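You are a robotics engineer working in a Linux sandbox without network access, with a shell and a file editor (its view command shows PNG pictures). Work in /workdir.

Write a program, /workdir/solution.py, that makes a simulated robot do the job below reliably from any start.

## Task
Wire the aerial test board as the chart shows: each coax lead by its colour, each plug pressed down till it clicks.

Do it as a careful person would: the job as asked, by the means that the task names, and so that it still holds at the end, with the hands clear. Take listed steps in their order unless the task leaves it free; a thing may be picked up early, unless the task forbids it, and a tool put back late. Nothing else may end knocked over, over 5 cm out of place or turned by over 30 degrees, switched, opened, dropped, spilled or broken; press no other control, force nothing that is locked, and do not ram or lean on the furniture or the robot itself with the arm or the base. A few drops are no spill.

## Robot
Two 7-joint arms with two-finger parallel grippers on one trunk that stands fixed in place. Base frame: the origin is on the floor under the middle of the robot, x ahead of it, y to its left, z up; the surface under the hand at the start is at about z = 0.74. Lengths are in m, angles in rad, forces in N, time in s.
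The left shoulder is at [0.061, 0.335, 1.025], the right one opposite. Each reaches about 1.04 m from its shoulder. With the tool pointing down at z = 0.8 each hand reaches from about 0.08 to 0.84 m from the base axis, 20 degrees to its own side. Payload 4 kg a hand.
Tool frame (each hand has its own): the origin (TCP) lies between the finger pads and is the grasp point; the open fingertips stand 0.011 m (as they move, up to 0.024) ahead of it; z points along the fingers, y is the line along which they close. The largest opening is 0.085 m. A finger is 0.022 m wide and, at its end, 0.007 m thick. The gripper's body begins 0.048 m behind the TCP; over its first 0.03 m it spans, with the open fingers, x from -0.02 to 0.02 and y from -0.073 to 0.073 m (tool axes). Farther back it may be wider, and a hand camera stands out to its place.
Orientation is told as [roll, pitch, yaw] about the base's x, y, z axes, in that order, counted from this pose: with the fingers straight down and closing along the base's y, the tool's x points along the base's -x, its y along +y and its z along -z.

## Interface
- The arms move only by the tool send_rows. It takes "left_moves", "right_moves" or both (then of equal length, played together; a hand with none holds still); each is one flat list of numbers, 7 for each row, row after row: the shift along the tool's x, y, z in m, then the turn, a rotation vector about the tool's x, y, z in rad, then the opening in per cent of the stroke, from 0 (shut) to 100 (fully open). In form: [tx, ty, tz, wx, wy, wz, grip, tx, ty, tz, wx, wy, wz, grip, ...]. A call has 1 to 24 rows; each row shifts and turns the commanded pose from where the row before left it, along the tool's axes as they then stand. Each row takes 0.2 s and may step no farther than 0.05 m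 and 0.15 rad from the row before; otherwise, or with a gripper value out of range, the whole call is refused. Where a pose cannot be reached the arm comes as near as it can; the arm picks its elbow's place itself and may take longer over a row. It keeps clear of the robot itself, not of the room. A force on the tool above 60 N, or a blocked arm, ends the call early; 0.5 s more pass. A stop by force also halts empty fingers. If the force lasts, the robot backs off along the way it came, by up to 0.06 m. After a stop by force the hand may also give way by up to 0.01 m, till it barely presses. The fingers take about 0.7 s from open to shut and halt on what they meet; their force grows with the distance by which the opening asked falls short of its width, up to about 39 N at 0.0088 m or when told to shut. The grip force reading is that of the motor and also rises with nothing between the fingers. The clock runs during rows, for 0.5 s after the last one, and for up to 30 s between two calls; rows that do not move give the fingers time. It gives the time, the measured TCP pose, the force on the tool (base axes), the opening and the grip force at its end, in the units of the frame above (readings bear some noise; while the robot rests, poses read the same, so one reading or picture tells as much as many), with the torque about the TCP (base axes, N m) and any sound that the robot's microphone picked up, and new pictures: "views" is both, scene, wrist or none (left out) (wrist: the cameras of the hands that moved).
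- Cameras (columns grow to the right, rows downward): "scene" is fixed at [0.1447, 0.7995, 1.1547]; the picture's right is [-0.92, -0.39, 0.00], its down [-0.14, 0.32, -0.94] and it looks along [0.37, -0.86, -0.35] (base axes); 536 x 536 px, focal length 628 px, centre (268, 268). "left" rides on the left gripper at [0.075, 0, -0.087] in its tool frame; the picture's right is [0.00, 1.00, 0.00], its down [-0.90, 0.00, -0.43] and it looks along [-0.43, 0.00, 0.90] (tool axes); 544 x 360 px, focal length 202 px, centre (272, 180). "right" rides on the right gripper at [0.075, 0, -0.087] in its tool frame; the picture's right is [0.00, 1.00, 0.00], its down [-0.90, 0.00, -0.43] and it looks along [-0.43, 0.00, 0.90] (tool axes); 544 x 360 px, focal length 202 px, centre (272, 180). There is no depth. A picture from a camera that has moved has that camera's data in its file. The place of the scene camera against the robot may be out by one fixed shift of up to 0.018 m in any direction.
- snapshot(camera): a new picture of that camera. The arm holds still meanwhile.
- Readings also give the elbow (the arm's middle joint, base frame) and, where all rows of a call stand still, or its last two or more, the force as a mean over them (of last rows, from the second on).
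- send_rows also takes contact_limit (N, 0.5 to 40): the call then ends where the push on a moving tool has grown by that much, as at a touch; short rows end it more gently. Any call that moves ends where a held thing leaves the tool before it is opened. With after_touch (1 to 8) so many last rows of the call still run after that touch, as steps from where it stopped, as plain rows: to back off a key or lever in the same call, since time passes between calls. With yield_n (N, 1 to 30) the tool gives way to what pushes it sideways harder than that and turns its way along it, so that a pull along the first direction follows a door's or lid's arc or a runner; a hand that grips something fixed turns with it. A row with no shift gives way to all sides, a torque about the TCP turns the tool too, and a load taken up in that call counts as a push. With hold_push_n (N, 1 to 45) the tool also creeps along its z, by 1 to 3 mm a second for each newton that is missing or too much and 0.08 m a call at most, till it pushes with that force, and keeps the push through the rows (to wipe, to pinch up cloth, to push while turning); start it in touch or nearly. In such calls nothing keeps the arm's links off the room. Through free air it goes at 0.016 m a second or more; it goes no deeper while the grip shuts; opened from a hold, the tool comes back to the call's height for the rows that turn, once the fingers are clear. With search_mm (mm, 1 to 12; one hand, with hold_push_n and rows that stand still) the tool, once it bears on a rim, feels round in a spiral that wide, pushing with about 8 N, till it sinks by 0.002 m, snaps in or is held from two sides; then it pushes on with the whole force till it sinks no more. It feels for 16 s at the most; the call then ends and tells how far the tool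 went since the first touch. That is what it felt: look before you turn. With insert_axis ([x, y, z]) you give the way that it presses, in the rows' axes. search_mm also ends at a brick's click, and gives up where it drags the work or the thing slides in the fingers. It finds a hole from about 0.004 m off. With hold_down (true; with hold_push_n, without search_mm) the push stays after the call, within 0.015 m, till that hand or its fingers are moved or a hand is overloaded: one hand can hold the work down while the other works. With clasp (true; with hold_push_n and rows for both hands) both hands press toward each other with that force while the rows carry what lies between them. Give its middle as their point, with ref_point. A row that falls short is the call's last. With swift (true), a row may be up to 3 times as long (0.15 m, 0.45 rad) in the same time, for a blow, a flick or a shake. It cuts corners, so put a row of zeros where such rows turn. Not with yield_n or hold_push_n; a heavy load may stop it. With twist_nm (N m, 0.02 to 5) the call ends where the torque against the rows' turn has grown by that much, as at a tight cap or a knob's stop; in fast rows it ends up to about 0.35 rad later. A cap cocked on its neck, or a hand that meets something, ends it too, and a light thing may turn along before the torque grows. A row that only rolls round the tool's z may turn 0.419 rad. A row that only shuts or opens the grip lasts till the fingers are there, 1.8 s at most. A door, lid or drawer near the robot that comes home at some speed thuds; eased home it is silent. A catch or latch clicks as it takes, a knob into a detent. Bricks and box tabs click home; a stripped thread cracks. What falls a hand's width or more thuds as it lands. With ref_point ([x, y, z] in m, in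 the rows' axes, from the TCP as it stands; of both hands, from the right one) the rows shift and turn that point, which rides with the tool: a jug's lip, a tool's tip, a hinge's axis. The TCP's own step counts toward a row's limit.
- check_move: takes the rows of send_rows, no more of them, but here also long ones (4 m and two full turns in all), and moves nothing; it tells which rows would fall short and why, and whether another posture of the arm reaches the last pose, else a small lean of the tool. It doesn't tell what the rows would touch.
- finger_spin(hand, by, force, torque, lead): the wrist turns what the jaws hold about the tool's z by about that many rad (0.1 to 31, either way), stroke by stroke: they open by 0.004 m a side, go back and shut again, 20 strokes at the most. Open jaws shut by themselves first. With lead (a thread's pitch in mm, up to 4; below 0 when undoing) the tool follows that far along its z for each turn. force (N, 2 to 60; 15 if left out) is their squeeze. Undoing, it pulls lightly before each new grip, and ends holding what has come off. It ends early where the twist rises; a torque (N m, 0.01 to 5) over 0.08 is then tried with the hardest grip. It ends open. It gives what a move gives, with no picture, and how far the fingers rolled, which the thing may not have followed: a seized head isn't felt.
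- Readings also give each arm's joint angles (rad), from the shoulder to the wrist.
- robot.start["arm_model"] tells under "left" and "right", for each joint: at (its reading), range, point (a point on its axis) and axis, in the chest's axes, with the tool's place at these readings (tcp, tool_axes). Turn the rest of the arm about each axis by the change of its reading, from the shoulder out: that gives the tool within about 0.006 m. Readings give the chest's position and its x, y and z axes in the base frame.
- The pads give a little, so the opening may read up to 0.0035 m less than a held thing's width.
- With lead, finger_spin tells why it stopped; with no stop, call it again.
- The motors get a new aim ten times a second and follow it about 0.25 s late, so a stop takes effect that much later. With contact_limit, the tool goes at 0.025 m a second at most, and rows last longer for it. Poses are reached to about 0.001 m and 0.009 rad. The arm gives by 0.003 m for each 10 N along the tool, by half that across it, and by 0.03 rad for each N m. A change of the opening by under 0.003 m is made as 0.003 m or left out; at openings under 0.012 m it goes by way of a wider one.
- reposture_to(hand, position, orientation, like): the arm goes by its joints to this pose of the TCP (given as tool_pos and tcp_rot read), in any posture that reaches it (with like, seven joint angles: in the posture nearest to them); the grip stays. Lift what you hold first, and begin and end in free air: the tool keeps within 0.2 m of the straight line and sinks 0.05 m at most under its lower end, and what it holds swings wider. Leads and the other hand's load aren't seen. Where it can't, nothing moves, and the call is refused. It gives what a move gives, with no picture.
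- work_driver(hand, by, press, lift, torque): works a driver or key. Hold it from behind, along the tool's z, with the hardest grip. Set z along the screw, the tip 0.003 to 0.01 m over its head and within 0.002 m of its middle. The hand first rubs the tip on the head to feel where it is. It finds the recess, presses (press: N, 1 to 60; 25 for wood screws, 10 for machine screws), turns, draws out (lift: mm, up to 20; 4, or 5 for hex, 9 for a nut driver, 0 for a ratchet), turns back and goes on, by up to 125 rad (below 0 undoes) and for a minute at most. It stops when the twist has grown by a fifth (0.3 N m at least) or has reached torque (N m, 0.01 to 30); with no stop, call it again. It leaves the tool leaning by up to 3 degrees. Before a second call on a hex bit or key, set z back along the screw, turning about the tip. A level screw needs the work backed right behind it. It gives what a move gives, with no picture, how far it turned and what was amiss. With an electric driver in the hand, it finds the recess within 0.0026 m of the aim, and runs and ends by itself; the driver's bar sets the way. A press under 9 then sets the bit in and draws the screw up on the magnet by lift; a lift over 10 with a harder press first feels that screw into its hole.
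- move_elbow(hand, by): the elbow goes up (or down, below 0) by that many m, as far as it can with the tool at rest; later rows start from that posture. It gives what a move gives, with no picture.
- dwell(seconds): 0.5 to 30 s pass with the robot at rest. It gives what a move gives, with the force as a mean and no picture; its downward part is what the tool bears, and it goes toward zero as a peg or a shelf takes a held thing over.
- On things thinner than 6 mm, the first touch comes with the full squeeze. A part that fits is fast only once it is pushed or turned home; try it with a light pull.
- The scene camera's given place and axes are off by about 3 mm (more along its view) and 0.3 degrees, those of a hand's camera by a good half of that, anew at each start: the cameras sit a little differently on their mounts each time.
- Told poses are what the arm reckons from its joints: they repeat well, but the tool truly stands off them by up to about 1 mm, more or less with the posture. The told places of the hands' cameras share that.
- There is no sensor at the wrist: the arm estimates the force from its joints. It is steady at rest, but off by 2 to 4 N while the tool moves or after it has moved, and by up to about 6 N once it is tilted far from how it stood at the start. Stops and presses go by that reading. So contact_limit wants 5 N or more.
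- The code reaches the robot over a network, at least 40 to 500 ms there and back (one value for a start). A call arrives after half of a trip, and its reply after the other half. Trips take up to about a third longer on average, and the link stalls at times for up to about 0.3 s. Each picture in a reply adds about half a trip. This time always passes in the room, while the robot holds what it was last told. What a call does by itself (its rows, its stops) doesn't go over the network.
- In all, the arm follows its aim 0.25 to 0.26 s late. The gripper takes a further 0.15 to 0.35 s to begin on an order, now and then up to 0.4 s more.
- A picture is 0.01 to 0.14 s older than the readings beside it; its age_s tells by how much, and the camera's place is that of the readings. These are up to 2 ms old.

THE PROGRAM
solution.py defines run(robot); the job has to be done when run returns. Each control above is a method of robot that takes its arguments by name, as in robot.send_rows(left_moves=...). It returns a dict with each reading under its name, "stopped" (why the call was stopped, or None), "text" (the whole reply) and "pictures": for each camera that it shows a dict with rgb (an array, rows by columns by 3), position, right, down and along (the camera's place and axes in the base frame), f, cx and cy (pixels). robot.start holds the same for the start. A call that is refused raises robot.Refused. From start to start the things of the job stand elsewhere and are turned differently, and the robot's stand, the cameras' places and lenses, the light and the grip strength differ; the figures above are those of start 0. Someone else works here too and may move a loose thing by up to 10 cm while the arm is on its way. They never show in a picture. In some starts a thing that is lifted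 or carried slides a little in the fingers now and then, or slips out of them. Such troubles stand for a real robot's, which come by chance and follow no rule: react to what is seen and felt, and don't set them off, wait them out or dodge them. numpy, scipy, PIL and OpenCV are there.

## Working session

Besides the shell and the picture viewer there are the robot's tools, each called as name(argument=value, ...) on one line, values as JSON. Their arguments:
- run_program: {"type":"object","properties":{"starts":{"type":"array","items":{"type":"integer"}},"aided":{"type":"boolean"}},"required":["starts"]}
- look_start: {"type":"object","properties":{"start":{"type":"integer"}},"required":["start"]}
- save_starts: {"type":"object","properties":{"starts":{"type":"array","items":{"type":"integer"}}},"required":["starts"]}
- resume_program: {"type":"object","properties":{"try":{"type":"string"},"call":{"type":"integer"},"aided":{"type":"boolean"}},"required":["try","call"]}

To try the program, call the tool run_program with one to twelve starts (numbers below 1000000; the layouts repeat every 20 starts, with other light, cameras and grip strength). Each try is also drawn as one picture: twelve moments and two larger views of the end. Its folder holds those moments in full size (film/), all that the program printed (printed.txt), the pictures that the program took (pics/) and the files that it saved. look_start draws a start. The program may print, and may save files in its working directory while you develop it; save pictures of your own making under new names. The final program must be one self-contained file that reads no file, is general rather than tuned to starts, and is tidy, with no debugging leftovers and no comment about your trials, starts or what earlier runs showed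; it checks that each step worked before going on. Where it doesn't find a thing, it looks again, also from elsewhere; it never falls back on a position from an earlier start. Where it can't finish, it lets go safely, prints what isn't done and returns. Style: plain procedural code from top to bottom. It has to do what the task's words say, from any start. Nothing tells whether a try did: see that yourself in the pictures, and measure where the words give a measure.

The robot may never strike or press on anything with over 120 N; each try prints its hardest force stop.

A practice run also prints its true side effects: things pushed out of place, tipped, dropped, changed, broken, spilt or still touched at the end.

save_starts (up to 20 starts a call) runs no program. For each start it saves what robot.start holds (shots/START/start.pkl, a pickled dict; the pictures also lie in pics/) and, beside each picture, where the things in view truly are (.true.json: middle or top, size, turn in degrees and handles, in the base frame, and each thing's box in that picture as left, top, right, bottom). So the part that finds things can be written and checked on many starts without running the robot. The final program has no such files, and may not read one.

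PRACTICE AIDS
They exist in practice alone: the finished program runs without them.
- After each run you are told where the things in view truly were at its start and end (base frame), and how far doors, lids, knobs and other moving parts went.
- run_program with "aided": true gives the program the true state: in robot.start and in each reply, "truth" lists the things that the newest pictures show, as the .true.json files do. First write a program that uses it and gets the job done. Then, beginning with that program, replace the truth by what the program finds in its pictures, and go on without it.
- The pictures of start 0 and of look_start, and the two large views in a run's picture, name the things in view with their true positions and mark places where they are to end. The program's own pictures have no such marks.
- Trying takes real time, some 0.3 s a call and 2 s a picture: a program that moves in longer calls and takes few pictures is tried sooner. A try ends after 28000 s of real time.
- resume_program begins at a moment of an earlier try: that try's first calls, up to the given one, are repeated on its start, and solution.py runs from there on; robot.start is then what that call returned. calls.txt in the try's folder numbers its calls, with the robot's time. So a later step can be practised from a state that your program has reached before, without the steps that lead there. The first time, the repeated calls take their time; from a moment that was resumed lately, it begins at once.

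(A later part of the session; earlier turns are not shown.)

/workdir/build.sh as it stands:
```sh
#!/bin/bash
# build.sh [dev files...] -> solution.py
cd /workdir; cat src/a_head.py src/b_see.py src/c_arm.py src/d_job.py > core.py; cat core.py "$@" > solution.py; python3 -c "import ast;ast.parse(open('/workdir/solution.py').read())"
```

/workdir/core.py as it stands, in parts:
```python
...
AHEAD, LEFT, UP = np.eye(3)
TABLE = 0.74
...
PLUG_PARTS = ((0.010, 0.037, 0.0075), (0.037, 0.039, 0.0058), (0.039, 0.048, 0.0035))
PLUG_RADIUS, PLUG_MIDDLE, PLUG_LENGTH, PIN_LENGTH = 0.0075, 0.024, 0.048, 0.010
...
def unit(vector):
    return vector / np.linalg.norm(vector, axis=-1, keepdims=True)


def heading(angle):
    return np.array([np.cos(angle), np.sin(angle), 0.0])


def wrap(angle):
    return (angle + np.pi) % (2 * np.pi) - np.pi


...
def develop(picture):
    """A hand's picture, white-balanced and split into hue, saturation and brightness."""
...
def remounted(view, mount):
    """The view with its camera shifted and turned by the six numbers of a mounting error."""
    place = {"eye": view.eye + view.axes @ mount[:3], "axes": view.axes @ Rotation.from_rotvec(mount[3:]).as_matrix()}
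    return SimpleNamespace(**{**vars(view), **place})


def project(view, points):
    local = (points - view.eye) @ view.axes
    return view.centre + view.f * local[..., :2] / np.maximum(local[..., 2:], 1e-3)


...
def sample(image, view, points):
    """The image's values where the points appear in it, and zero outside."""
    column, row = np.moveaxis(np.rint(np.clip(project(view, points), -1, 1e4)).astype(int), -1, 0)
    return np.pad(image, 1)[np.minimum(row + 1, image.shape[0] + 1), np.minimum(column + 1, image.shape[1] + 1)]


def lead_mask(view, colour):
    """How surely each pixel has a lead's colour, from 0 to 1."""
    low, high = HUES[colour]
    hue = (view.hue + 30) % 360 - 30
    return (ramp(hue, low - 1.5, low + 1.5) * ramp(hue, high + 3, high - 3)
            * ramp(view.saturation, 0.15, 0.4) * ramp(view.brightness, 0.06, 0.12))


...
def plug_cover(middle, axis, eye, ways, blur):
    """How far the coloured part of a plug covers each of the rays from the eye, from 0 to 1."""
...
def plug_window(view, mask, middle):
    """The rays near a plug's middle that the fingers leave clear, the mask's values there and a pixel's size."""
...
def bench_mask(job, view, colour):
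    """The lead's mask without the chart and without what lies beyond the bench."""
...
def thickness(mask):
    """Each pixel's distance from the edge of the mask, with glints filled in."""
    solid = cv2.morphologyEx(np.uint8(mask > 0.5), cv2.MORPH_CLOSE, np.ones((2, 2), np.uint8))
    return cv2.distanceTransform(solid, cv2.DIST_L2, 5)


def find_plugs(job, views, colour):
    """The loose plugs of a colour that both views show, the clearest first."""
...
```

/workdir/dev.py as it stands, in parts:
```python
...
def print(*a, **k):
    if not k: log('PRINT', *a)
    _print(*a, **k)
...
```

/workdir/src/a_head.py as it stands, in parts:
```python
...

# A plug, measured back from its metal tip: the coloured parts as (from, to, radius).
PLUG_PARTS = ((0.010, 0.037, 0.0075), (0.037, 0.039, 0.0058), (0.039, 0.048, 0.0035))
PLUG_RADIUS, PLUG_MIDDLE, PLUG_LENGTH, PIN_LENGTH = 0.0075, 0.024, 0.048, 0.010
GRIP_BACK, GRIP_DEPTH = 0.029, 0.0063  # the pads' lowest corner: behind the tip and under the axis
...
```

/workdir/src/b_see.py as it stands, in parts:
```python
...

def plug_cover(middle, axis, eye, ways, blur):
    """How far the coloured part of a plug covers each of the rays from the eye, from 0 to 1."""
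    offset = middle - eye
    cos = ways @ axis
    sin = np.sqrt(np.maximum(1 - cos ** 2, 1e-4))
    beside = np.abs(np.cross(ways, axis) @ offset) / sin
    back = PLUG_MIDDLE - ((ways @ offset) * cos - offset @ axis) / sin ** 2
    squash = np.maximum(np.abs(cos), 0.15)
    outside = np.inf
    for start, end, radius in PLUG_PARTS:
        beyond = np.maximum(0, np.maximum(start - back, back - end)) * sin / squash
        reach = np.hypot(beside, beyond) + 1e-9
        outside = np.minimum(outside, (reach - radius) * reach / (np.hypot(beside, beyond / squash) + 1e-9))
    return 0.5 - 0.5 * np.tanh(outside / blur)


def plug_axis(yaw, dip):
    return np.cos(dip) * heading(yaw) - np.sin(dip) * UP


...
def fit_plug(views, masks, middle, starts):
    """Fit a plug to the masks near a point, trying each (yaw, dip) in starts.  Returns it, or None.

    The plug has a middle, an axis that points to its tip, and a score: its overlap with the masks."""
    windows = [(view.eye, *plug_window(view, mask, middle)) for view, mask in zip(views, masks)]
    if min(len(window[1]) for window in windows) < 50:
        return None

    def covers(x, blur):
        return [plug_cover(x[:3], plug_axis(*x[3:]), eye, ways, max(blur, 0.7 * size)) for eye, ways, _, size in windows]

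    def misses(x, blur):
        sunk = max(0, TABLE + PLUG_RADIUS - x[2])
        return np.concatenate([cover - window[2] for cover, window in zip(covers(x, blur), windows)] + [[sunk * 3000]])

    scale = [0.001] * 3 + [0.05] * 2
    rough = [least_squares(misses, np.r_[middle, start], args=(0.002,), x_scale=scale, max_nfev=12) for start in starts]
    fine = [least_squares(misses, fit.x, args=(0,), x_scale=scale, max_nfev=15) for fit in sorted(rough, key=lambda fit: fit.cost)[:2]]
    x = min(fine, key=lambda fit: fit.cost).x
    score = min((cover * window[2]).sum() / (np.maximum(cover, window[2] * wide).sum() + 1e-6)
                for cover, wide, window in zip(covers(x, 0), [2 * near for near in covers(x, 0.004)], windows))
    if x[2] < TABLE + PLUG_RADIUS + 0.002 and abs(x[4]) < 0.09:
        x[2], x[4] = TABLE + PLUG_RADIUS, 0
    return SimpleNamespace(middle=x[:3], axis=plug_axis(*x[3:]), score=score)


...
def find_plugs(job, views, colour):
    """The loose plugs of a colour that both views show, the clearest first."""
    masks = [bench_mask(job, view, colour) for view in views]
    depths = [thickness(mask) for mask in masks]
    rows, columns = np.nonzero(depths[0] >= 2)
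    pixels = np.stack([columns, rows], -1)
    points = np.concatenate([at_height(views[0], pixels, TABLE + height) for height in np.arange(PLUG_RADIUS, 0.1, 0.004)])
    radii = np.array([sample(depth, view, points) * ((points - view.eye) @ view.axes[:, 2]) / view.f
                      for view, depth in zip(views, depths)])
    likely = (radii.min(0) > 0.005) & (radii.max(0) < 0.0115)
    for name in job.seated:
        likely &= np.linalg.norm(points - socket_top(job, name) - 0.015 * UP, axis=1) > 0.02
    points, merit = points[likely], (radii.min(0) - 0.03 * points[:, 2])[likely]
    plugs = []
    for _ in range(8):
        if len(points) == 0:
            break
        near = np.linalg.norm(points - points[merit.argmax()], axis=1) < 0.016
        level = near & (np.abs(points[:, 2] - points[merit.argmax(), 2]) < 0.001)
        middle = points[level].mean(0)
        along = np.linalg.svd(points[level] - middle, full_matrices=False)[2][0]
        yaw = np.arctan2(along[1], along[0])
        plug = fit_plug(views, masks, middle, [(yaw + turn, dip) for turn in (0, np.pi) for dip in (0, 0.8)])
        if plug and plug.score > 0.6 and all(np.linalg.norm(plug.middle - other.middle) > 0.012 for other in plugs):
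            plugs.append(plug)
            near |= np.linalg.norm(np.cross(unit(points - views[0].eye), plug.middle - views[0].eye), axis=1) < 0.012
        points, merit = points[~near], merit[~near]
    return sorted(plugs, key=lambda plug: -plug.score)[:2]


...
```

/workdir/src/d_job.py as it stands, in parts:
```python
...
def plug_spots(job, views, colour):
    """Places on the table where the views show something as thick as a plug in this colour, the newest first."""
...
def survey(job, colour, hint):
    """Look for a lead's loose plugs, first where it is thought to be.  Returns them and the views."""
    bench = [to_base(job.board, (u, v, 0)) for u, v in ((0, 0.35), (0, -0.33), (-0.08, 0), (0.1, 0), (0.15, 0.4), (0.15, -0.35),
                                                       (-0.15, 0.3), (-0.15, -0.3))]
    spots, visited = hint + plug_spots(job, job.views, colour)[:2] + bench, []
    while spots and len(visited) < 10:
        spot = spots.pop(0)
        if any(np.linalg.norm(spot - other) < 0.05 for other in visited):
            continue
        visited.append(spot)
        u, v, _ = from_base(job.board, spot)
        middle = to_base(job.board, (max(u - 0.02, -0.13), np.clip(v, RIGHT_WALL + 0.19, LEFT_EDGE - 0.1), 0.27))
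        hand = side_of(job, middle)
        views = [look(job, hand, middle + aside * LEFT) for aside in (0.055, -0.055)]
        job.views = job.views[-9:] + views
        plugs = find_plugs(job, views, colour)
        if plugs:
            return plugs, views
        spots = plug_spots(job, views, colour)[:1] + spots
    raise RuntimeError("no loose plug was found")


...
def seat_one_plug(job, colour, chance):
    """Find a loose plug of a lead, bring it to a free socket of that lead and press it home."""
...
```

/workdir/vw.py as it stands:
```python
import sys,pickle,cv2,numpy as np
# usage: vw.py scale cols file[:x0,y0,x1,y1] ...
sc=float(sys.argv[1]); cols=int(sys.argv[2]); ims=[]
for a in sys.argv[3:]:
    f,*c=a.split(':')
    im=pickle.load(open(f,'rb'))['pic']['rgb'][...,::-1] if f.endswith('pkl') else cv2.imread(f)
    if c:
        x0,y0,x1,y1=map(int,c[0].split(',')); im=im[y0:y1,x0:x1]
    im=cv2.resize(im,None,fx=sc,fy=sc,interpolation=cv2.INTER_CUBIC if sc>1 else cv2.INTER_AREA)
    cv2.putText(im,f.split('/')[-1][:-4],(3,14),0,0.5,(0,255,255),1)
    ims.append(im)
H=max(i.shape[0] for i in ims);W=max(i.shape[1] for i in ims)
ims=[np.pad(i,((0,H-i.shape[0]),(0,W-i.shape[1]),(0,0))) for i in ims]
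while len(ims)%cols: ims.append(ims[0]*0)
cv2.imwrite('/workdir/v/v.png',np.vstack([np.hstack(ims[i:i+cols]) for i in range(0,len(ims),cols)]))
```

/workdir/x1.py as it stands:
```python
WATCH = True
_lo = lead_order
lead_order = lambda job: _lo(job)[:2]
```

```bash
cd /workdir; head -70 runs/010_start0/log.txt | cut -c1-220; tail -1 runs/010_start0/log.txt; ls runs/010_start0/pics | head -30
```

```text
[   3.6 #1]    repo r [0.4, -0.2518, 1.1507] [-18.  -7.   2.] F [2.1, 2.7, -1.7] gap 0.0852  
[   6.7 #2]    repo r [0.2805, -0.3599, 1.1698] [ 0. -0.  0.] F [-0.2, 1.0, 0.6] gap 0.0852  
[   9.5 #3]    repo l [0.5674, -0.0864, 0.9125] [ 0.  0. -0.] F [-0.3, -0.1, -1.4] gap 0.0852  
[   9.5 #4]    snap left pic 1 []
[  12.9 #5]    repo l [0.5531, -0.0523, 0.9131] [ 0.  0. 48.] F [-0.4, -0.7, -2.0] gap 0.0852  
[  12.9 #6]    snap left pic 2 []
[  16.1 #7]    repo l [0.5158, -0.0957, 0.8837] [ 5.  4. -8.] F [-2.2, 0.3, 0.8] gap 0.0852  
[  18.9 #8]    repo l [0.5525, -0.1196, 0.9128] [  0.  -0. -49.] F [0.2, 0.1, -1.2] gap 0.0852  
[  18.9 #9]    snap left pic 3 []
[  18.9 #9] fit_board [ 0.4704 -0.0852 -0.0003] {'left': 33, 'right': 10}
[  23.6 #10]    repo l [0.4598, 0.0802, 1.1909] [ 35.  -6. -38.] F [-2.5, -0.4, 1.7] gap 0.0852  
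[  27.0 #11]    repo l [0.2794, 0.4006, 1.1698] [ 0. -0.  0.] F [-0.5, -0.8, -1.1] gap 0.0852  
[  29.6 #12]    repo r [0.4373, -0.2047, 1.1259] [-11.  -8.   2.] F [0.5, 0.2, 0.8] gap 0.0852  
[  32.0 #13]    repo r [0.5678, -0.0862, 0.9123] [ 0. -0. -1.] F [-0.5, 0.7, 1.7] gap 0.0852  
[  32.0 #14]    snap right pic 4 []
[  35.0 #15]    repo r [0.5202, -0.0639, 0.8744] [-2.  9. 29.] F [0.0, 0.8, 0.2] gap 0.0852  
[  37.5 #16]    repo r [0.553, -0.0527, 0.9122] [ 0.  0. 48.] F [-1.1, 1.6, 0.4] gap 0.0852  
[  37.5 #17]    snap right pic 5 []
[  40.5 #18]    repo r [0.5267, -0.0729, 0.8816] [-4.  5.  5.] F [0.3, 3.4, 1.0] gap 0.0852  
[  43.1 #19]    repo r [0.5517, -0.1193, 0.9127] [  0.  -0. -49.] F [-0.2, 0.2, -0.4] gap 0.0852  
[  43.1 #20]    snap right pic 6 []
[  43.1 #20] fit_board [ 0.4707 -0.0854  0.0008] {'left': 33, 'right': 33}
[  43.1 #20] BOARD [ 0.4707 -0.0854  0.0008] {'left': array([-0.0003, -0.0014,  0.0017, -0.0004, -0.0001, -0.0019]), 'right': array([ 0.0013, -0.0012,  0.    ,  0.    ,  0.0002, -0.0016])}
[  47.4 #21]    repo r [0.6141, -0.0856, 1.0141] [ -0. -41.   0.] F [0.3, 1.6, -1.5] gap 0.0852  
[  47.4 #22]    snap right pic 7 []
[  47.4 #22] match_chart (array([ 0.6847, -0.0692, -0.0192]), np.float64(0.9748229255629022)) [{'name': 'wiring chart', 'centre': [0.78, -0.071, 0.873], 'size': [0.42, 0.193, 0.265], 'yaw': -91.0, 'tilt': 0, 'foot_top_z'
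[  47.4 #22] === SEAT purple real 20
[  51.1 #23]    repo r [0.4189, -0.2019, 0.9231] [-0.  0.  0.] F [1.6, 0.8, -0.3] gap 0.0852  
[  51.1 #24]    snap right pic 8 []
[  54.1 #25]    repo r [0.4182, -0.3113, 0.9231] [ 0. -0.  0.] F [1.0, 1.3, -1.5] gap 0.0852  
[  54.1 #26]    snap right pic 9 []
[  54.1 #26] FOUND none purple [(array([ 0.354, -0.245,  0.747]), -155.0, 0), (array([ 0.372, -0.285,  0.747]), -155.0, 0)]
[  58.0 #27]    repo r [0.3819, -0.345, 1.0506] [ 4. -0. -1.] F [0.6, 0.0, -1.6] gap 0.0852  
[  60.7 #28]    repo r [0.2799, -0.3597, 1.1704] [ 0. -0. -0.] F [1.3, 0.2, -1.4] gap 0.0852  
[  63.2 #29]    repo l [0.4155, 0.4117, 1.0811] [-5. -3.  3.] F [-2.1, -0.3, -0.6] gap 0.0852  
[  65.7 #30]    repo l [0.5252, 0.3193, 0.9229] [0. 0. 0.] F [-1.7, -0.4, -0.6] gap 0.0852  
[  65.7 #31]    snap left pic 10 []
[  67.9 #32]    repo l [0.5259, 0.2096, 0.9228] [0. 0. 0.] F [-0.7, 1.9, -0.7] gap 0.0852  
[  67.9 #33]    snap left pic 11 []
[  67.9 #33] FOUND none purple [(array([ 0.354, -0.245,  0.747]), -155.0, 0), (array([ 0.372, -0.285,  0.747]), -155.0, 0)]
[  71.4 #34]    repo l [0.4303, 0.3774, 1.0848] [-5. -3.  4.] F [-0.6, -1.4, 0.5] gap 0.0852  
[  74.1 #35]    repo l [0.2797, 0.3999, 1.1699] [ 0. -0.  0.] F [1.8, -0.1, -1.1] gap 0.0852  
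[  76.8 #36]    repo r [0.4281, -0.3912, 1.0764] [ 5. -3. -3.] F [0.1, -0.2, 0.7] gap 0.0852  
[  79.2 #37]    repo r [0.5264, -0.3604, 0.9232] [0. 0. 0.] F [0.0, -0.3, 1.3] gap 0.0852  
[  79.2 #38]    snap right pic 12 []
[  81.6 #39]    repo r [0.5259, -0.4711, 0.9225] [0. 0. 0.] F [0.2, 1.4, 0.9] gap 0.0852  
[  81.6 #40]    snap right pic 13 []
[  81.6 #40] FOUND none purple [(array([ 0.354, -0.245,  0.747]), -155.0, 0), (array([ 0.372, -0.285,  0.747]), -155.0, 0)]
[  86.7 #41]    repo r [0.4459, -0.0299, 0.9233] [ 0. -0.  0.] F [0.4, -0.1, -0.3] gap 0.0852  
[  86.7 #42]    snap right pic 14 []
[  89.0 #43]    repo r [0.4462, -0.1411, 0.9232] [ 0. -0.  0.] F [0.7, 1.5, 1.0] gap 0.0852  
[  89.0 #44]    snap right pic 15 []
[  89.0 #44] FOUND none purple [(array([ 0.354, -0.245,  0.747]), -155.0, 0), (array([ 0.372, -0.285,  0.747]), -155.0, 0)]
[  95.0 #45]    repo r [0.6255, -0.0303, 0.9229] [0. 0. 0.] F [0.5, 0.8, 0.5] gap 0.0852  
[  95.0 #46]    snap right pic 16 []
[  97.2 #47]    repo r [0.6256, -0.1406, 0.9231] [0. 0. 0.] F [0.7, 3.6, -0.2] gap 0.0852  
[  97.2 #48]    snap right pic 17 []
[  97.2 #48] FOUND none purple [(array([ 0.354, -0.245,  0.747]), -155.0, 0), (array([ 0.372, -0.285,  0.747]), -155.0, 0)]
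[ 100.7 #49]    repo r [0.4725, -0.2145, 1.1323] [-24.  -9.   7.] F [1.9, 2.7, -0.6] gap 0.0852  
[ 103.7 #50]    repo r [0.2804, -0.3604, 1.1699] [0. 0. 0.] F [1.1, 0.1, 0.7] gap 0.0852  
[ 106.5 #51]    repo l [0.4878, 0.4472, 1.1208] [-12.  -6.   2.] F [-0.5, -2.8, -0.6] gap 0.0852  
[ 109.4 #52]    repo l [0.676, 0.3692, 0.9233] [-0.  0.  0.] F [-1.7, -0.4, -0.7] gap 0.0852  
[ 109.4 #53]    snap left pic 18 []
[ 111.5 #54]    repo l [0.6757, 0.259, 0.9225] [0. 0. 0.] F [-1.8, 1.2, -2.5] gap 0.0852  
[ 111.5 #55]    snap left pic 19 []
[ 111.5 #55] FOUND none purple [(array([ 0.354, -0.245,  0.747]), -155.0, 0), (array([ 0.372, -0.285,  0.747]), -155.0, 0)]
[ 115.1 #56]    repo l [0.4981, 0.4215, 1.1288] [-12.  -8.   3.] F [0.2, -1.4, -2.4] gap 0.0852  
[ 118.0 #57]    repo l [0.2798, 0.4004, 1.1703] [-0.  0.  0.] F [-0.4, 0.3, -0.9] gap 0.0852  
[ 121.1 #58]    repo r [0.4159, -0.4258, 1.1966] [-32.  -2.  25.] F [-0.1, 1.9, -0.4] gap 0.0852  
[ 124.2 #59]    repo r [0.6761, -0.3807, 0.9227] [ 0. -0. -0.] F [0.0, 0.1, 1.1] gap 0.0852  
[1141.5 #580] END real 550
000_left.json
000_left.png
000_right.json
000_right.png
000_scene.json
000_scene.png
005_left.json
005_left.png
008_left.json
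008_left.png
012_left.json
012_left.png
018_right.json
018_right.png
023_right.json
023_right.png
027_right.json
027_right.png
029_right.json
029_right.png
032_right.json
032_right.png
034_right.json
034_right.png
041_left.json
041_left.png
043_left.json
043_left.png
051_right.json
051_right.png
```

```bash
cd /workdir; cat runs/010_start0/pics/027_right.json; echo; ls runs/010_start0/pics | wc -l; cat > off.py <<'EOF'
from core import *
import core,json,pickle,time,sys,glob
np.set_printoptions(precision=4,suppress=True,linewidth=170)
W={'red': ['amplifier OUT', 'splitter IN'], 'yellow': ['earth block IN', 'source OUT'], 'green': ['amplifier IN', 'earth block OUT'], 'blue': ['splitter OUT 1','meter A'], 'purple': ['splitter OUT 2','meter B']}
def pic(f):
    j=json.load(open(f[:-4]+'.json'));return j,cv2.imread(f)[...,::-1]
EOF
python3 - <<'EOF'
from off import *
print(pic('runs/010_start0/pics/027_right.png')[0])
EOF
python3 vw.py 1 2 runs/010_start0/pics/027_right.png runs/010_start0/pics/029_right.png runs/010_start0/pics/032_right.png runs/010_start0/pics/041_left.png
```

```text
{"position": [0.5021, -0.0621, 1.0007], "right": [0.7558, 0.6549, 0.0007], "down": [0.5896, -0.6809, 0.4343], "along": [0.2849, -0.3278, -0.9008], "f": 202.2, "cx": 272.0, "cy": 180.0, "age_s": 0.036}
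400
{'position': [0.5021, -0.0621, 1.0007], 'right': [0.7558, 0.6549, 0.0007], 'down': [0.5896, -0.6809, 0.4343], 'along': [0.2849, -0.3278, -0.9008], 'f': 202.2, 'cx': 272.0, 'cy': 180.0, 'age_s': 0.036}
```

View /workdir/v/v.png

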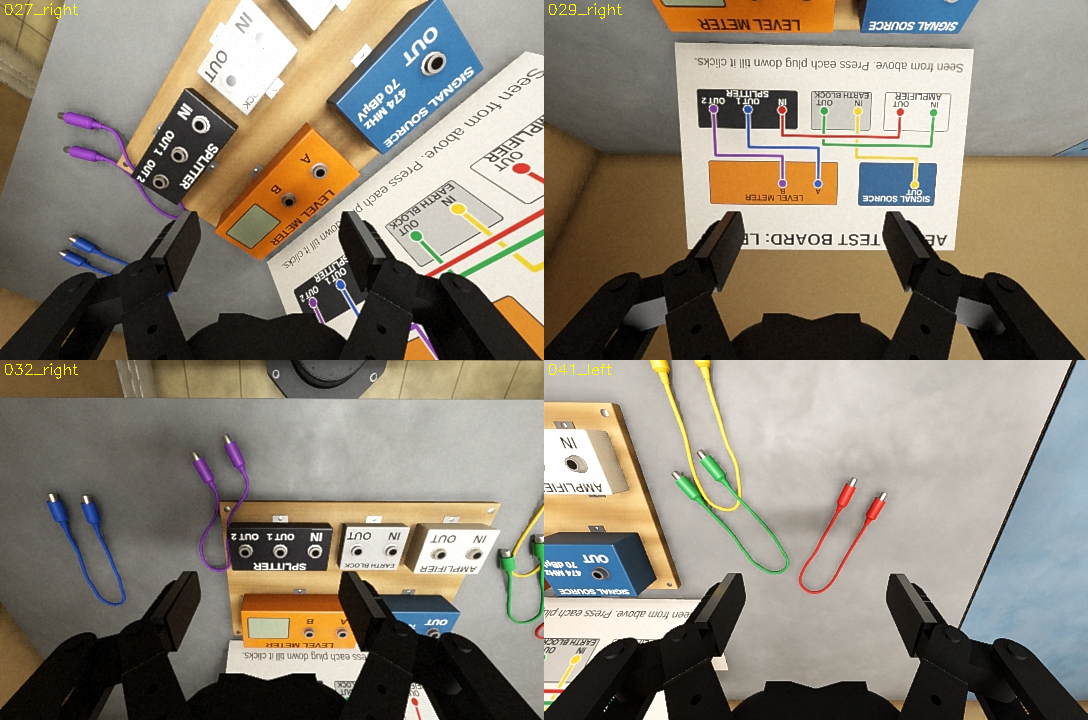

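```bash
cd /workdir; cat >> off.py <<'EOF'
def view(f,mounts=None):
    j,rgb=pic(f);v=develop({**j,'rgb':rgb})
    return remounted(v,mounts[f[:-4].split('_')[-1]]) if mounts else v
def fmt(p): return f'{p.middle} yaw {np.degrees(np.arctan2(p.axis[1], p.axis[0])):.0f} dip {-np.degrees(np.arcsin(p.axis[2])):.0f} score {p.score:.2f}'
EOF
python3 - <<'EOF'
from off import *
M={'left': np.array([-0.0003, -0.0014,  0.0017, -0.0004, -0.0001, -0.0019]), 'right': np.array([ 0.0013, -0.0012,  0.    ,  0.    ,  0.0002, -0.0016])}
job=SimpleNamespace(board=np.array([ 0.4707,-0.0854,0.0008]),chart=np.array([0.6847,-0.0692,-0.0192]),seated=set())
V=[view(f'runs/010_start0/pics/0{k}_right.png',M) for k in (32,34)]
m=[bench_mask(job,v,'purple') for v in V];print([x.sum() for x in m],[thickness(x).max() for x in m])
f=core.fit_plug
def g(*a):
    r=f(*a);print(a[2],r and fmt(r));return r
core.fit_plug=g
print(find_plugs(job,V,'purple'))
p=f(V,m,np.array([.354,-.245,.7475]),[(np.radians(-155),0)]);print(fmt(p))
e,w,val,size=V[0].eye,*plug_window(V[0],m[0],p.middle)
c=plug_cover(p.middle,p.axis,e,w,0.7*size);px=np.rint(project(V[0],e+w)).astype(int)
im=np.zeros((360,544,3));im[...,2]=m[0];im[px[:,1],px[:,0],1]=c;im[px[:,1],px[:,0],0]=0.3
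cv2.imwrite('v/v.png',cv2.resize(im[60:140,180:270]*255,None,fx=6,fy=6,interpolation=0))
EOF
```

```text
[np.float32(1525.6525), np.float32(1615.1805)] [np.float32(6.5906997), np.float32(7.1937995)]
[ 0.3766 -0.2825  0.7475] [ 0.374  -0.2844  0.7475] yaw -156 dip -0 score 0.56
[ 0.3571 -0.2434  0.7475] [ 0.3556 -0.2447  0.7475] yaw -155 dip -0 score 0.56
[ 0.3658 -0.2855  0.7555] [ 0.3738 -0.2845  0.7475] yaw -156 dip -0 score 0.57
[]
[ 0.3556 -0.2447  0.7475] yaw -155 dip -0 score 0.56[ WARN:0@1.210] global loadsave.cpp:1063 imwrite_ Unsupported depth image for selected encoder is fallbacked to CV_8U.
```

View /workdir/v/v.png

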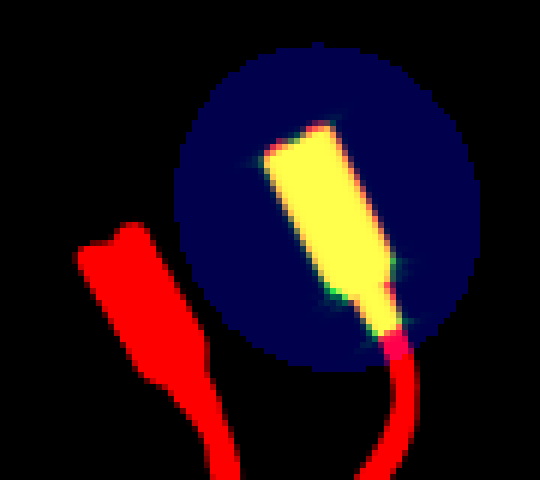

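```bash
cd /workdir; python3 - <<'EOF'
s=open('src/b_see.py').read()
a=s.index('    squash = np.maximum(np.abs(cos), 0.15)');b=s.index('    return 0.5 - 0.5 * np.tanh(outside / blur)')
s=s[:a]+'''    outside = np.inf
    for start, end, radius in PLUG_PARTS:
        bulge = np.abs(cos) * np.sqrt(np.maximum(radius ** 2 - beside ** 2, 0))
        outside = np.minimum(outside, np.maximum(beside - radius, np.maximum(start - back, back - end) * sin - bulge))
'''+s[b:]
s=s.replace('''[2 * near for near in covers(x, 0.004)]''','''[np.minimum(1, 2 * near) for near in covers(x, 0.004)]''')
open('src/b_see.py','w').write(s)
EOF
./build.sh dev.py x1.py; cat > t_fit.py <<'EOF'
from off import *
M={'left': np.array([-0.0003, -0.0014,  0.0017, -0.0004, -0.0001, -0.0019]), 'right': np.array([ 0.0013, -0.0012,  0.    ,  0.    ,  0.0002, -0.0016])}
job=SimpleNamespace(board=np.array([ 0.4707,-0.0854,0.0008]),chart=np.array([0.6847,-0.0692,-0.0192]),seated=set())
T={'yellow':[(.365,.203,-84),(.369,.16,-84)],'green':[(.478,.194,-57),(.502,.157,-57)],'red':[(.527,.399,-114),(.51,.358,-114)],'blue':[(.427,-.446,-93),(.425,-.49,-93)],'purple':[(.354,-.245,-65),(.372,-.285,-65)]}
F=sorted(f for f in glob.glob('runs/010_start0/pics/*.png') if int(f.split('/')[-1][:3])>=32)[:18]
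for a,b in zip(F[::2],F[1::2]):
    V=[view(a,M),view(b,M)];o=a[-13:-4]
    for c in T:
        t=time.time();P=find_plugs(job,V,c)
        for p in P:
            x,y,w=min(T[c],key=lambda t:np.hypot(*(p.middle[:2]-t[:2])));ax=heading(np.radians(w-90));d=(p.middle-[x,y,.7475])*1000
            o+=' | %s %.1f %.1f %.1f y%.0f d%.0f s%.2f'%(c[0],d@ax,d@np.cross(UP,ax),d[2],np.degrees(wrap(np.arctan2(p.axis[1],p.axis[0])-np.radians(w-90))),-np.degrees(p.axis[2]),p.score)
    print(o,'%.1fs'%(time.time()-t))
EOF
python3 t_fit.py
```

```text
032_right | b -2.7 -0.6 -0.0 y3 d-0 s0.81 | b -2.6 -0.9 -0.0 y2 d-0 s0.81 | p -1.2 0.4 -0.0 y-0 d-0 s0.84 | p -1.8 0.3 -0.0 y-1 d-0 s0.84 0.3s
/041_left | y -4.7 0.4 -0.0 y-1 d-0 s0.75 | y -10.1 -0.7 3.1 y161 d50 s0.71 | g -0.8 0.2 -0.0 y0 d-0 s0.84 | g -0.9 -0.0 -0.0 y1 d-0 s0.82 | r -0.9 0.1 -0.0 y0 d-0 s0.83 | r -1.6 0.7 -0.0 y1 d-0 s0.82 0.0s
051_right | b -1.2 0.4 -0.0 y1 d-0 s0.84 | b -1.1 0.1 -0.0 y1 d-0 s0.83 | p -2.8 1.1 -0.0 y0 d-0 s0.81 0.5s
056_right | y -2.3 0.5 -0.0 y2 d-0 s0.70 | g -6.8 0.4 -0.0 y0 d-0 s0.73 | g -5.9 0.4 -0.0 y0 d-0 s0.72 | p -1.2 -0.2 -0.0 y0 d-0 s0.84 | p -1.9 -0.4 -0.0 y1 d-0 s0.84 0.6s
061_right | g -1.2 1.2 -0.0 y-5 d7 s0.80 0.0s
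/070_left | r -4.2 0.1 -0.0 y1 d-0 s0.84 | r -5.5 1.9 1.8 y7 d-9 s0.66 0.0s
079_right 0.0s
/087_left | y -1.4 -0.5 -0.0 y-1 d-0 s0.83 | y -2.0 0.2 -0.0 y-1 d-0 s0.80 | g -2.6 0.0 -0.0 y2 d-0 s0.81 | g -1.7 -0.2 0.6 y8 d20 s0.80 | r -1.3 0.7 -0.0 y-1 d-0 s0.84 0.0s
096_right | b -2.6 -0.4 -0.0 y1 d-0 s0.83 | b -2.7 -0.0 -0.0 y1 d-0 s0.82 | p -2.2 0.4 -0.0 y-1 d-0 s0.83 | p -1.4 0.5 -0.0 y-1 d-0 s0.83 0.5s
```

```bash
cd /workdir; cat > t_shape.py <<'EOF'
exec(open('t_fit.py').read().split("for a,b in zip")[0])
# rectified mean silhouette of plugs seen from near above
acc=[];rgbs=[]
for f in sorted(glob.glob('runs/010_start0/pics/*.png'))[3:30]:
    v=view(f,M);rgb=pic(f)[1]
    for c in T:
        for x,y,w in T[c]:
            mid=np.array([x,y,.7475]);ax=heading(np.radians(w-90));d=unit(mid-v.eye)
            if abs(d@ax)>0.25 or -d[2]<0.88 or sample(v.clear,v,mid[None])[0]==0 or np.linalg.norm(mid-v.eye)>0.32: continue
            b,s=np.meshgrid(np.arange(-5,60,.25)/1000,np.arange(-12,12.1,.25)/1000)
            P=mid+(0.024-b)[...,None]*ax+s[...,None]*unit(np.cross(d,ax));px=project(v,P).astype('f')
            acc.append(cv2.remap(lead_mask(v,c),px[...,0],px[...,1],1));rgbs.append(cv2.remap(rgb.copy(),px[...,0],px[...,1],2))
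A=np.mean(acc,0);print(len(acc));print({b:round(float(A[:,int((b+5)*4)].sum()*.25/2),1) for b in range(6,58,1)})
rgbs=(rgbs*2)[:12];cv2.imwrite('v/v.png',np.vstack([np.hstack(rgbs[i:i+3]) for i in range(0,12,3)])[...,::-1])
EOF
python3 t_shape.py
```

```text
24
{6: 0.0, 7: 0.0, 8: 0.0, 9: 0.9, 10: 3.5, 11: 6.0, 12: 7.2, 13: 7.7, 14: 7.8, 15: 7.8, 16: 7.8, 17: 7.8, 18: 7.8, 19: 7.8, 20: 7.8, 21: 7.9, 22: 7.9, 23: 7.8, 24: 7.9, 25: 7.9, 26: 7.9, 27: 7.9, 28: 7.8, 29: 7.8, 30: 7.9, 31: 7.8, 32: 7.8, 33: 7.8, 34: 7.8, 35: 7.8, 36: 7.6, 37: 7.3, 38: 6.7, 39: 6.1, 40: 5.4, 41: 4.9, 42: 4.6, 43: 4.4, 44: 4.3, 45: 4.1, 46: 4.0, 47: 3.8, 48: 3.6, 49: 3.3, 50: 3.1, 51: 3.1, 52: 3.0, 53: 3.0, 54: 3.0, 55: 3.0, 56: 3.0, 57: 3.0}
```

View /workdir/v/v.png

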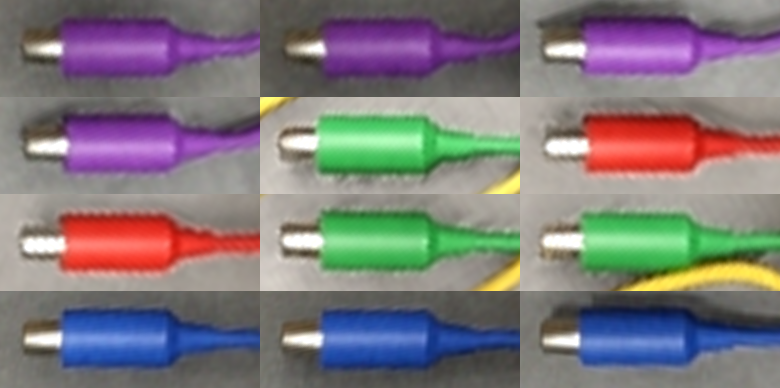

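```bash
cd /workdir; python3 - <<'EOF'
s=open('src/b_see.py').read()
a=s.index('def plug_cover');b=s.index('def plug_axis')
s=s[:a]+'''def plug_cover(middle, axis, eye, ways, blur, swell):
    """How far the coloured part of a plug, blurred and swollen by so much, covers each ray from the eye: 0 to 1."""
    offset = middle - eye
    cos = ways @ axis
    sin = np.sqrt(np.maximum(1 - cos ** 2, 1e-4))
    beside = np.abs(np.cross(ways, axis) @ offset) / sin
    back = PLUG_MIDDLE - ((ways @ offset) * cos - offset @ axis) / sin ** 2
    start, end, radius = np.array(PLUG_PARTS).T[..., None]
    bulge = np.abs(cos) * np.sqrt(np.maximum(radius ** 2 - beside ** 2, 0))
    outside = np.maximum(beside - radius, np.maximum(start - back, back - end) * sin - bulge)
    outside = np.maximum(outside[1:].min(0), np.where(cos < 0, -outside[0], -1))
    return 0.5 - 0.5 * np.tanh((outside - swell) / blur)


'''+s[b:]
s=s.replace("ways, max(blur, 0.7 * size)) for","ways, max(blur, 0.6 * size), 0.35 * size)\n                for")
s=s.replace("return [plug_cover(x[:3], plug_axis(*x[3:]), eye, ways, max(blur, 0.6 * size), 0.35 * size)\n                for","return [plug_cover(x[:3], plug_axis(*x[3:]), eye, ways, max(blur, 0.6 * size), 0.35 * size)\n                for")
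open('src/b_see.py','w').write(s)
s=open('src/a_head.py').read()
a=s.index('# A plug, measured back');b=s.index('PLUG_RADIUS, PLUG_MIDDLE')
s=s[:a]+'''# A plug, measured back from its tip, as (from, to, radius): the metal pin, then the coloured parts.
PLUG_PARTS = ((0, 0.010, 0.0047), (0.010, 0.037, 0.0075), (0.037, 0.0395, 0.0058), (0.0395, 0.044, 0.0043),
              (0.044, 0.049, 0.0034), (0.049, 0.056, 0.0025))
'''+s[b:]
open('src/a_head.py','w').write(s)
EOF
./build.sh dev.py x1.py; python3 t_fit.py
```

```text
032_right | b -2.0 -0.4 -0.0 y2 d-0 s0.85 | b -1.4 -0.7 -0.0 y1 d-0 s0.84 | p -1.5 0.3 -0.0 y-1 d-0 s0.87 | p -0.7 0.4 -0.0 y-0 d-0 s0.87 0.4s
/041_left | y -1.1 0.3 -0.0 y-1 d-0 s0.81 | y -9.1 -1.2 5.4 y157 d51 s0.72 | g -0.6 0.2 -0.0 y-0 d-0 s0.84 | g -0.6 -0.0 -0.0 y-1 d-0 s0.82 | r -0.4 0.0 -0.0 y1 d-0 s0.87 | r -1.2 0.6 -0.0 y2 d-0 s0.86 0.0s
051_right | b -0.4 0.4 -0.0 y-1 d-0 s0.90 | b -0.6 0.1 -0.0 y-1 d-0 s0.89 | p 0.2 0.8 -0.0 y-0 d-0 s0.84 0.7s
056_right | y -1.2 0.3 -0.0 y-0 d-0 s0.67 | g -1.8 0.3 -0.0 y0 d-0 s0.74 | g -1.4 0.4 -0.0 y0 d-0 s0.72 | p -0.9 -0.0 -0.0 y-1 d-0 s0.87 | p -1.6 -0.2 -0.0 y-2 d-0 s0.85 0.6s
061_right | g -0.3 1.7 -0.0 y3 d-0 s0.80 0.0s
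/070_left | r -0.6 0.2 -0.0 y1 d-0 s0.88 | r -1.6 1.0 1.2 y3 d-5 s0.73 0.0s
079_right 0.0s
/087_left | y -1.0 -0.5 -0.0 y-1 d-0 s0.87 | y -1.4 0.4 -0.0 y-1 d-0 s0.85 | g -0.7 0.1 -0.0 y1 d-0 s0.82 | g 1.9 -1.9 5.5 y58 d53 s0.80 | r -0.8 0.5 -0.0 y-2 d-0 s0.85 0.0s
096_right | b -1.7 0.0 -0.0 y1 d-0 s0.86 | b -1.3 -0.3 -0.0 y1 d-0 s0.85 | p -1.5 0.4 -0.0 y-2 d-0 s0.83 | p -0.5 0.5 -0.0 y0 d-0 s0.82 0.6s
```

```bash
cd /workdir; cat > t_f2.py <<'EOF'
exec(open('t_fit.py').read().split("for a,b in zip")[0])
V=[view(f,M) for f in F[14:16]]
f=core.fit_plug
def g(*a):
    r=f(*a);print(a[2],np.degrees(a[3][0]),r and fmt(r));return r
core.fit_plug=g
find_plugs(job,V,'green')
m=[bench_mask(job,v,'green') for v in V]
for x,y,w in T['green']: print('truth',x,y,w-90,fmt(f(V,m,np.array([x,y,.7475]),[(np.radians(w-90),0)])))
ims=[]
for v,k,fn in zip(V,m,F[14:16]):
    c=np.rint(project(v,np.array([.49,.175,.7475]))).astype(int);sl=np.s_[c[1]-35:c[1]+35,c[0]-45:c[0]+45]
    ims.append(np.hstack([pic(fn)[1][sl][...,::-1],np.uint8(k[sl][...,None].repeat(3,2)*255)]))
cv2.imwrite('v/v.png',cv2.resize(np.vstack(ims),None,fx=4,fy=4,interpolation=0))
EOF
python3 t_f2.py
```

```text
[0.4822 0.1969 0.7475] [31.9261  0.    ] [0.4786 0.1943 0.7475] yaw -146 dip -0 score 0.82
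[0.4974 0.1573 0.7475] [90.1888  0.    ] [0.4994 0.1576 0.753 ] yaw -89 dip 67 score 0.80
truth 0.478 0.194 -147 [0.4784 0.1942 0.7475] yaw -147 dip -0 score 0.83
truth 0.502 0.157 -147 [0.503  0.1575 0.7475] yaw -147 dip -0 score 0.81
```

View /workdir/v/v.png

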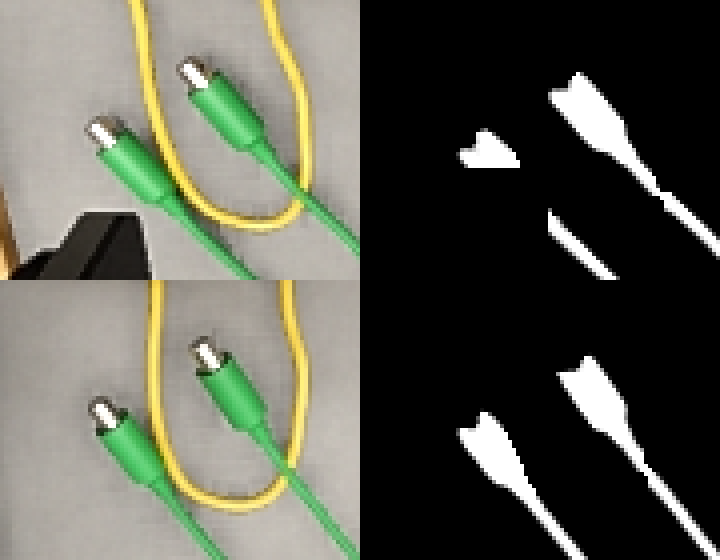

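```bash
cd /workdir; python3 - <<'EOF'
s=open('src/b_see.py').read()
s=s.replace('''    if x[2] < TABLE + PLUG_RADIUS + 0.002 and abs(x[4]) < 0.09:''','''    ends = x[:3] + np.outer([0.02, 0, -0.02], plug_axis(*x[3:]))
    if min(sample(view.clear, view, ends).min() for view in views) == 0:
        return None
    if x[2] < TABLE + PLUG_RADIUS + 0.0015 and abs(x[4]) < 0.09:''')
s=s.replace('''[(yaw + turn, dip) for turn in (0, np.pi) for dip in (0, 0.8)]''','''[(yaw + quarter * np.pi / 2, 0) for quarter in range(4)] + [(yaw, 0.8), (yaw + np.pi, 0.8)]''')
open('src/b_see.py','w').write(s)
s=open('src/d_job.py').read()
s=s.replace('''        if plugs:
            return plugs, views
        spots = plug_spots(job, views, colour)[:1] + spots''','''        near = [plug for plug in plugs if np.linalg.norm((plug.middle - spot)[:2]) < 0.09]
        if near:
            return near, views
        spots = [np.r_[plug.middle[:2], TABLE] for plug in plugs] + plug_spots(job, views, colour)[:1] + spots''')
open('src/d_job.py','w').write(s)
EOF
cat >> x1.py <<'EOF'
def wire_lead(job, colour):
    for k in range(2): seat_one_plug(job, colour, lambda: 0)
EOF
./build.sh dev.py x1.py; python3 t_fit.py | cut -c1-200
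```

```text
032_right | b -2.0 -0.4 -0.0 y2 d-0 s0.85 | b -1.4 -0.7 -0.0 y1 d-0 s0.84 | p -1.5 0.3 -0.0 y-1 d-0 s0.87 | p -0.7 0.4 -0.0 y-0 d-0 s0.87 0.5s
/041_left | g -0.6 0.2 -0.0 y-0 d-0 s0.84 | g -0.6 -0.0 -0.0 y-1 d-0 s0.82 | r -0.4 0.0 -0.0 y1 d-0 s0.87 | r -1.2 0.6 -0.0 y2 d-0 s0.86 0.0s
051_right | b -0.4 0.4 -0.0 y-1 d-0 s0.90 | b -0.6 0.1 -0.0 y-1 d-0 s0.89 1.2s
056_right | y -1.2 0.3 -0.0 y-0 d-0 s0.67 | g -1.8 0.3 -0.0 y0 d-0 s0.74 | g -1.4 0.4 -0.0 y0 d-0 s0.72 | p -0.9 -0.0 -0.0 y-1 d-0 s0.87 | p -1.6 -0.2 -0.0 y-2 d-0 s0.85 0.9s
061_right 0.0s
/070_left 0.0s
079_right 0.0s
/087_left | y -1.0 -0.5 -0.0 y-1 d-0 s0.87 | y -1.4 0.4 -0.0 y-1 d-0 s0.85 | g -0.7 0.1 -0.0 y1 d-0 s0.82 | r -0.8 0.5 -0.0 y-2 d-0 s0.85 0.0s
096_right | b -1.7 0.0 -0.0 y1 d-0 s0.86 | b -1.3 -0.3 -0.0 y1 d-0 s0.85 | p -1.5 0.4 -0.0 y-2 d-0 s0.83 | p -0.5 0.5 -0.0 y0 d-0 s0.82 0.9s
```

run_program(starts=[0], aided=true)

```text
start 0: the program crashed; ended at 294 s after 157 calls; force stops 0; side effects: none; picture: runs/011_start0/film.png
truly, at the start (base frame, m): yellow coax lead middle [0.466, 0.191, 0.743]; yellow coax plug middle [0.365, 0.203, 0.747], turned -84.0 degrees; yellow coax plug middle [0.369, 0.16, 0.747], turned -84.0 degrees; green coax lead middle [0.573, 0.23, 0.743]; green coax plug middle [0.478, 0.194, 0.747], turned -57.0 degrees; green coax plug middle [0.502, 0.157, 0.747], turned -57.0 degrees; red coax lead middle [0.609, 0.338, 0.743]; red coax plug middle [0.527, 0.399, 0.747], turned -114.0 degrees; red coax plug middle [0.51, 0.358, 0.747], turned -114.0 degrees; blue coax lead middle [0.525, -0.473, 0.743]; blue coax plug middle [0.427, -0.446, 0.747], turned -93.0 degrees; blue coax plug middle [0.425, -0.49, 0.747], turned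 -93.0 degrees; purple coax lead middle [0.454, -0.272, 0.75]; purple coax plug middle [0.354, -0.245, 0.747], turned -65.0 degrees; purple coax plug middle [0.372, -0.285, 0.747], turned -65.0 degrees; wiring chart middle [0.78, -0.071, 0.873], turned -91.0 degrees
truly, at the end (base frame, m): yellow coax lead middle [0.466, 0.191, 0.743]; yellow coax plug middle [0.365, 0.203, 0.747], turned -84.0 degrees; yellow coax plug middle [0.369, 0.16, 0.747], turned -84.0 degrees; green coax lead middle [0.573, 0.23, 0.743]; green coax plug middle [0.478, 0.194, 0.747], turned -57.0 degrees; green coax plug middle [0.502, 0.157, 0.747], turned -57.0 degrees; red coax lead middle [0.609, 0.338, 0.743]; red coax plug middle [0.527, 0.399, 0.747], turned -114.0 degrees; red coax plug middle [0.51, 0.358, 0.747], turned -114.0 degrees; blue coax lead middle [0.535, -0.215, 0.834]; blue coax plug middle [0.492, -0.279, 0.755], turned -133.0 degrees; blue coax plug middle [0.47, -0.189, 0.794], turned -133.0 degrees; purple coax lead middle [0.546, -0.228, 0.86]; purple coax plug middle [0.47, -0.235, 0.794], turned -130.0 degrees; purple coax plug middle [0.6, -0.143, 0.812], turned -137.0 degrees; wiring chart middle [0.78, -0.071, 0.873], turned -91.0 degrees
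Traceback (most recent call last):
  File "solution.py", line 1158, in run
    try: _run(_Proxy(robot))
         ~~~~^^^^^^^^^^^^^^^
  File "solution.py", line 1076, in run
    wire_lead(job, colour)
    ~~~~~~~~~^^^^^^^^^^^^^
  File "solution.py", line 1165, in wire_lead
    for k in range(2): seat_one_plug(job, colour, lambda: 0)
                       ~~~~~~~~~~~~~^^^^^^^^^^^^^^^^^^^^^^^^
  File "solution.py", line 1118, in g
    r = f(*a, **k)
  File "solution.py", line 1031, in seat_one_plug
    plan = choose_plan(job, colour, plugs, clutter, chance)
  File "solution.py", line 1118, in g
    r = f(*a, **k)
  File "solution.py", line 955, in choose_plan
    raise RuntimeError("no hand can bring the plug to its socket")
RuntimeError: no hand can bring the plug to its socket
```

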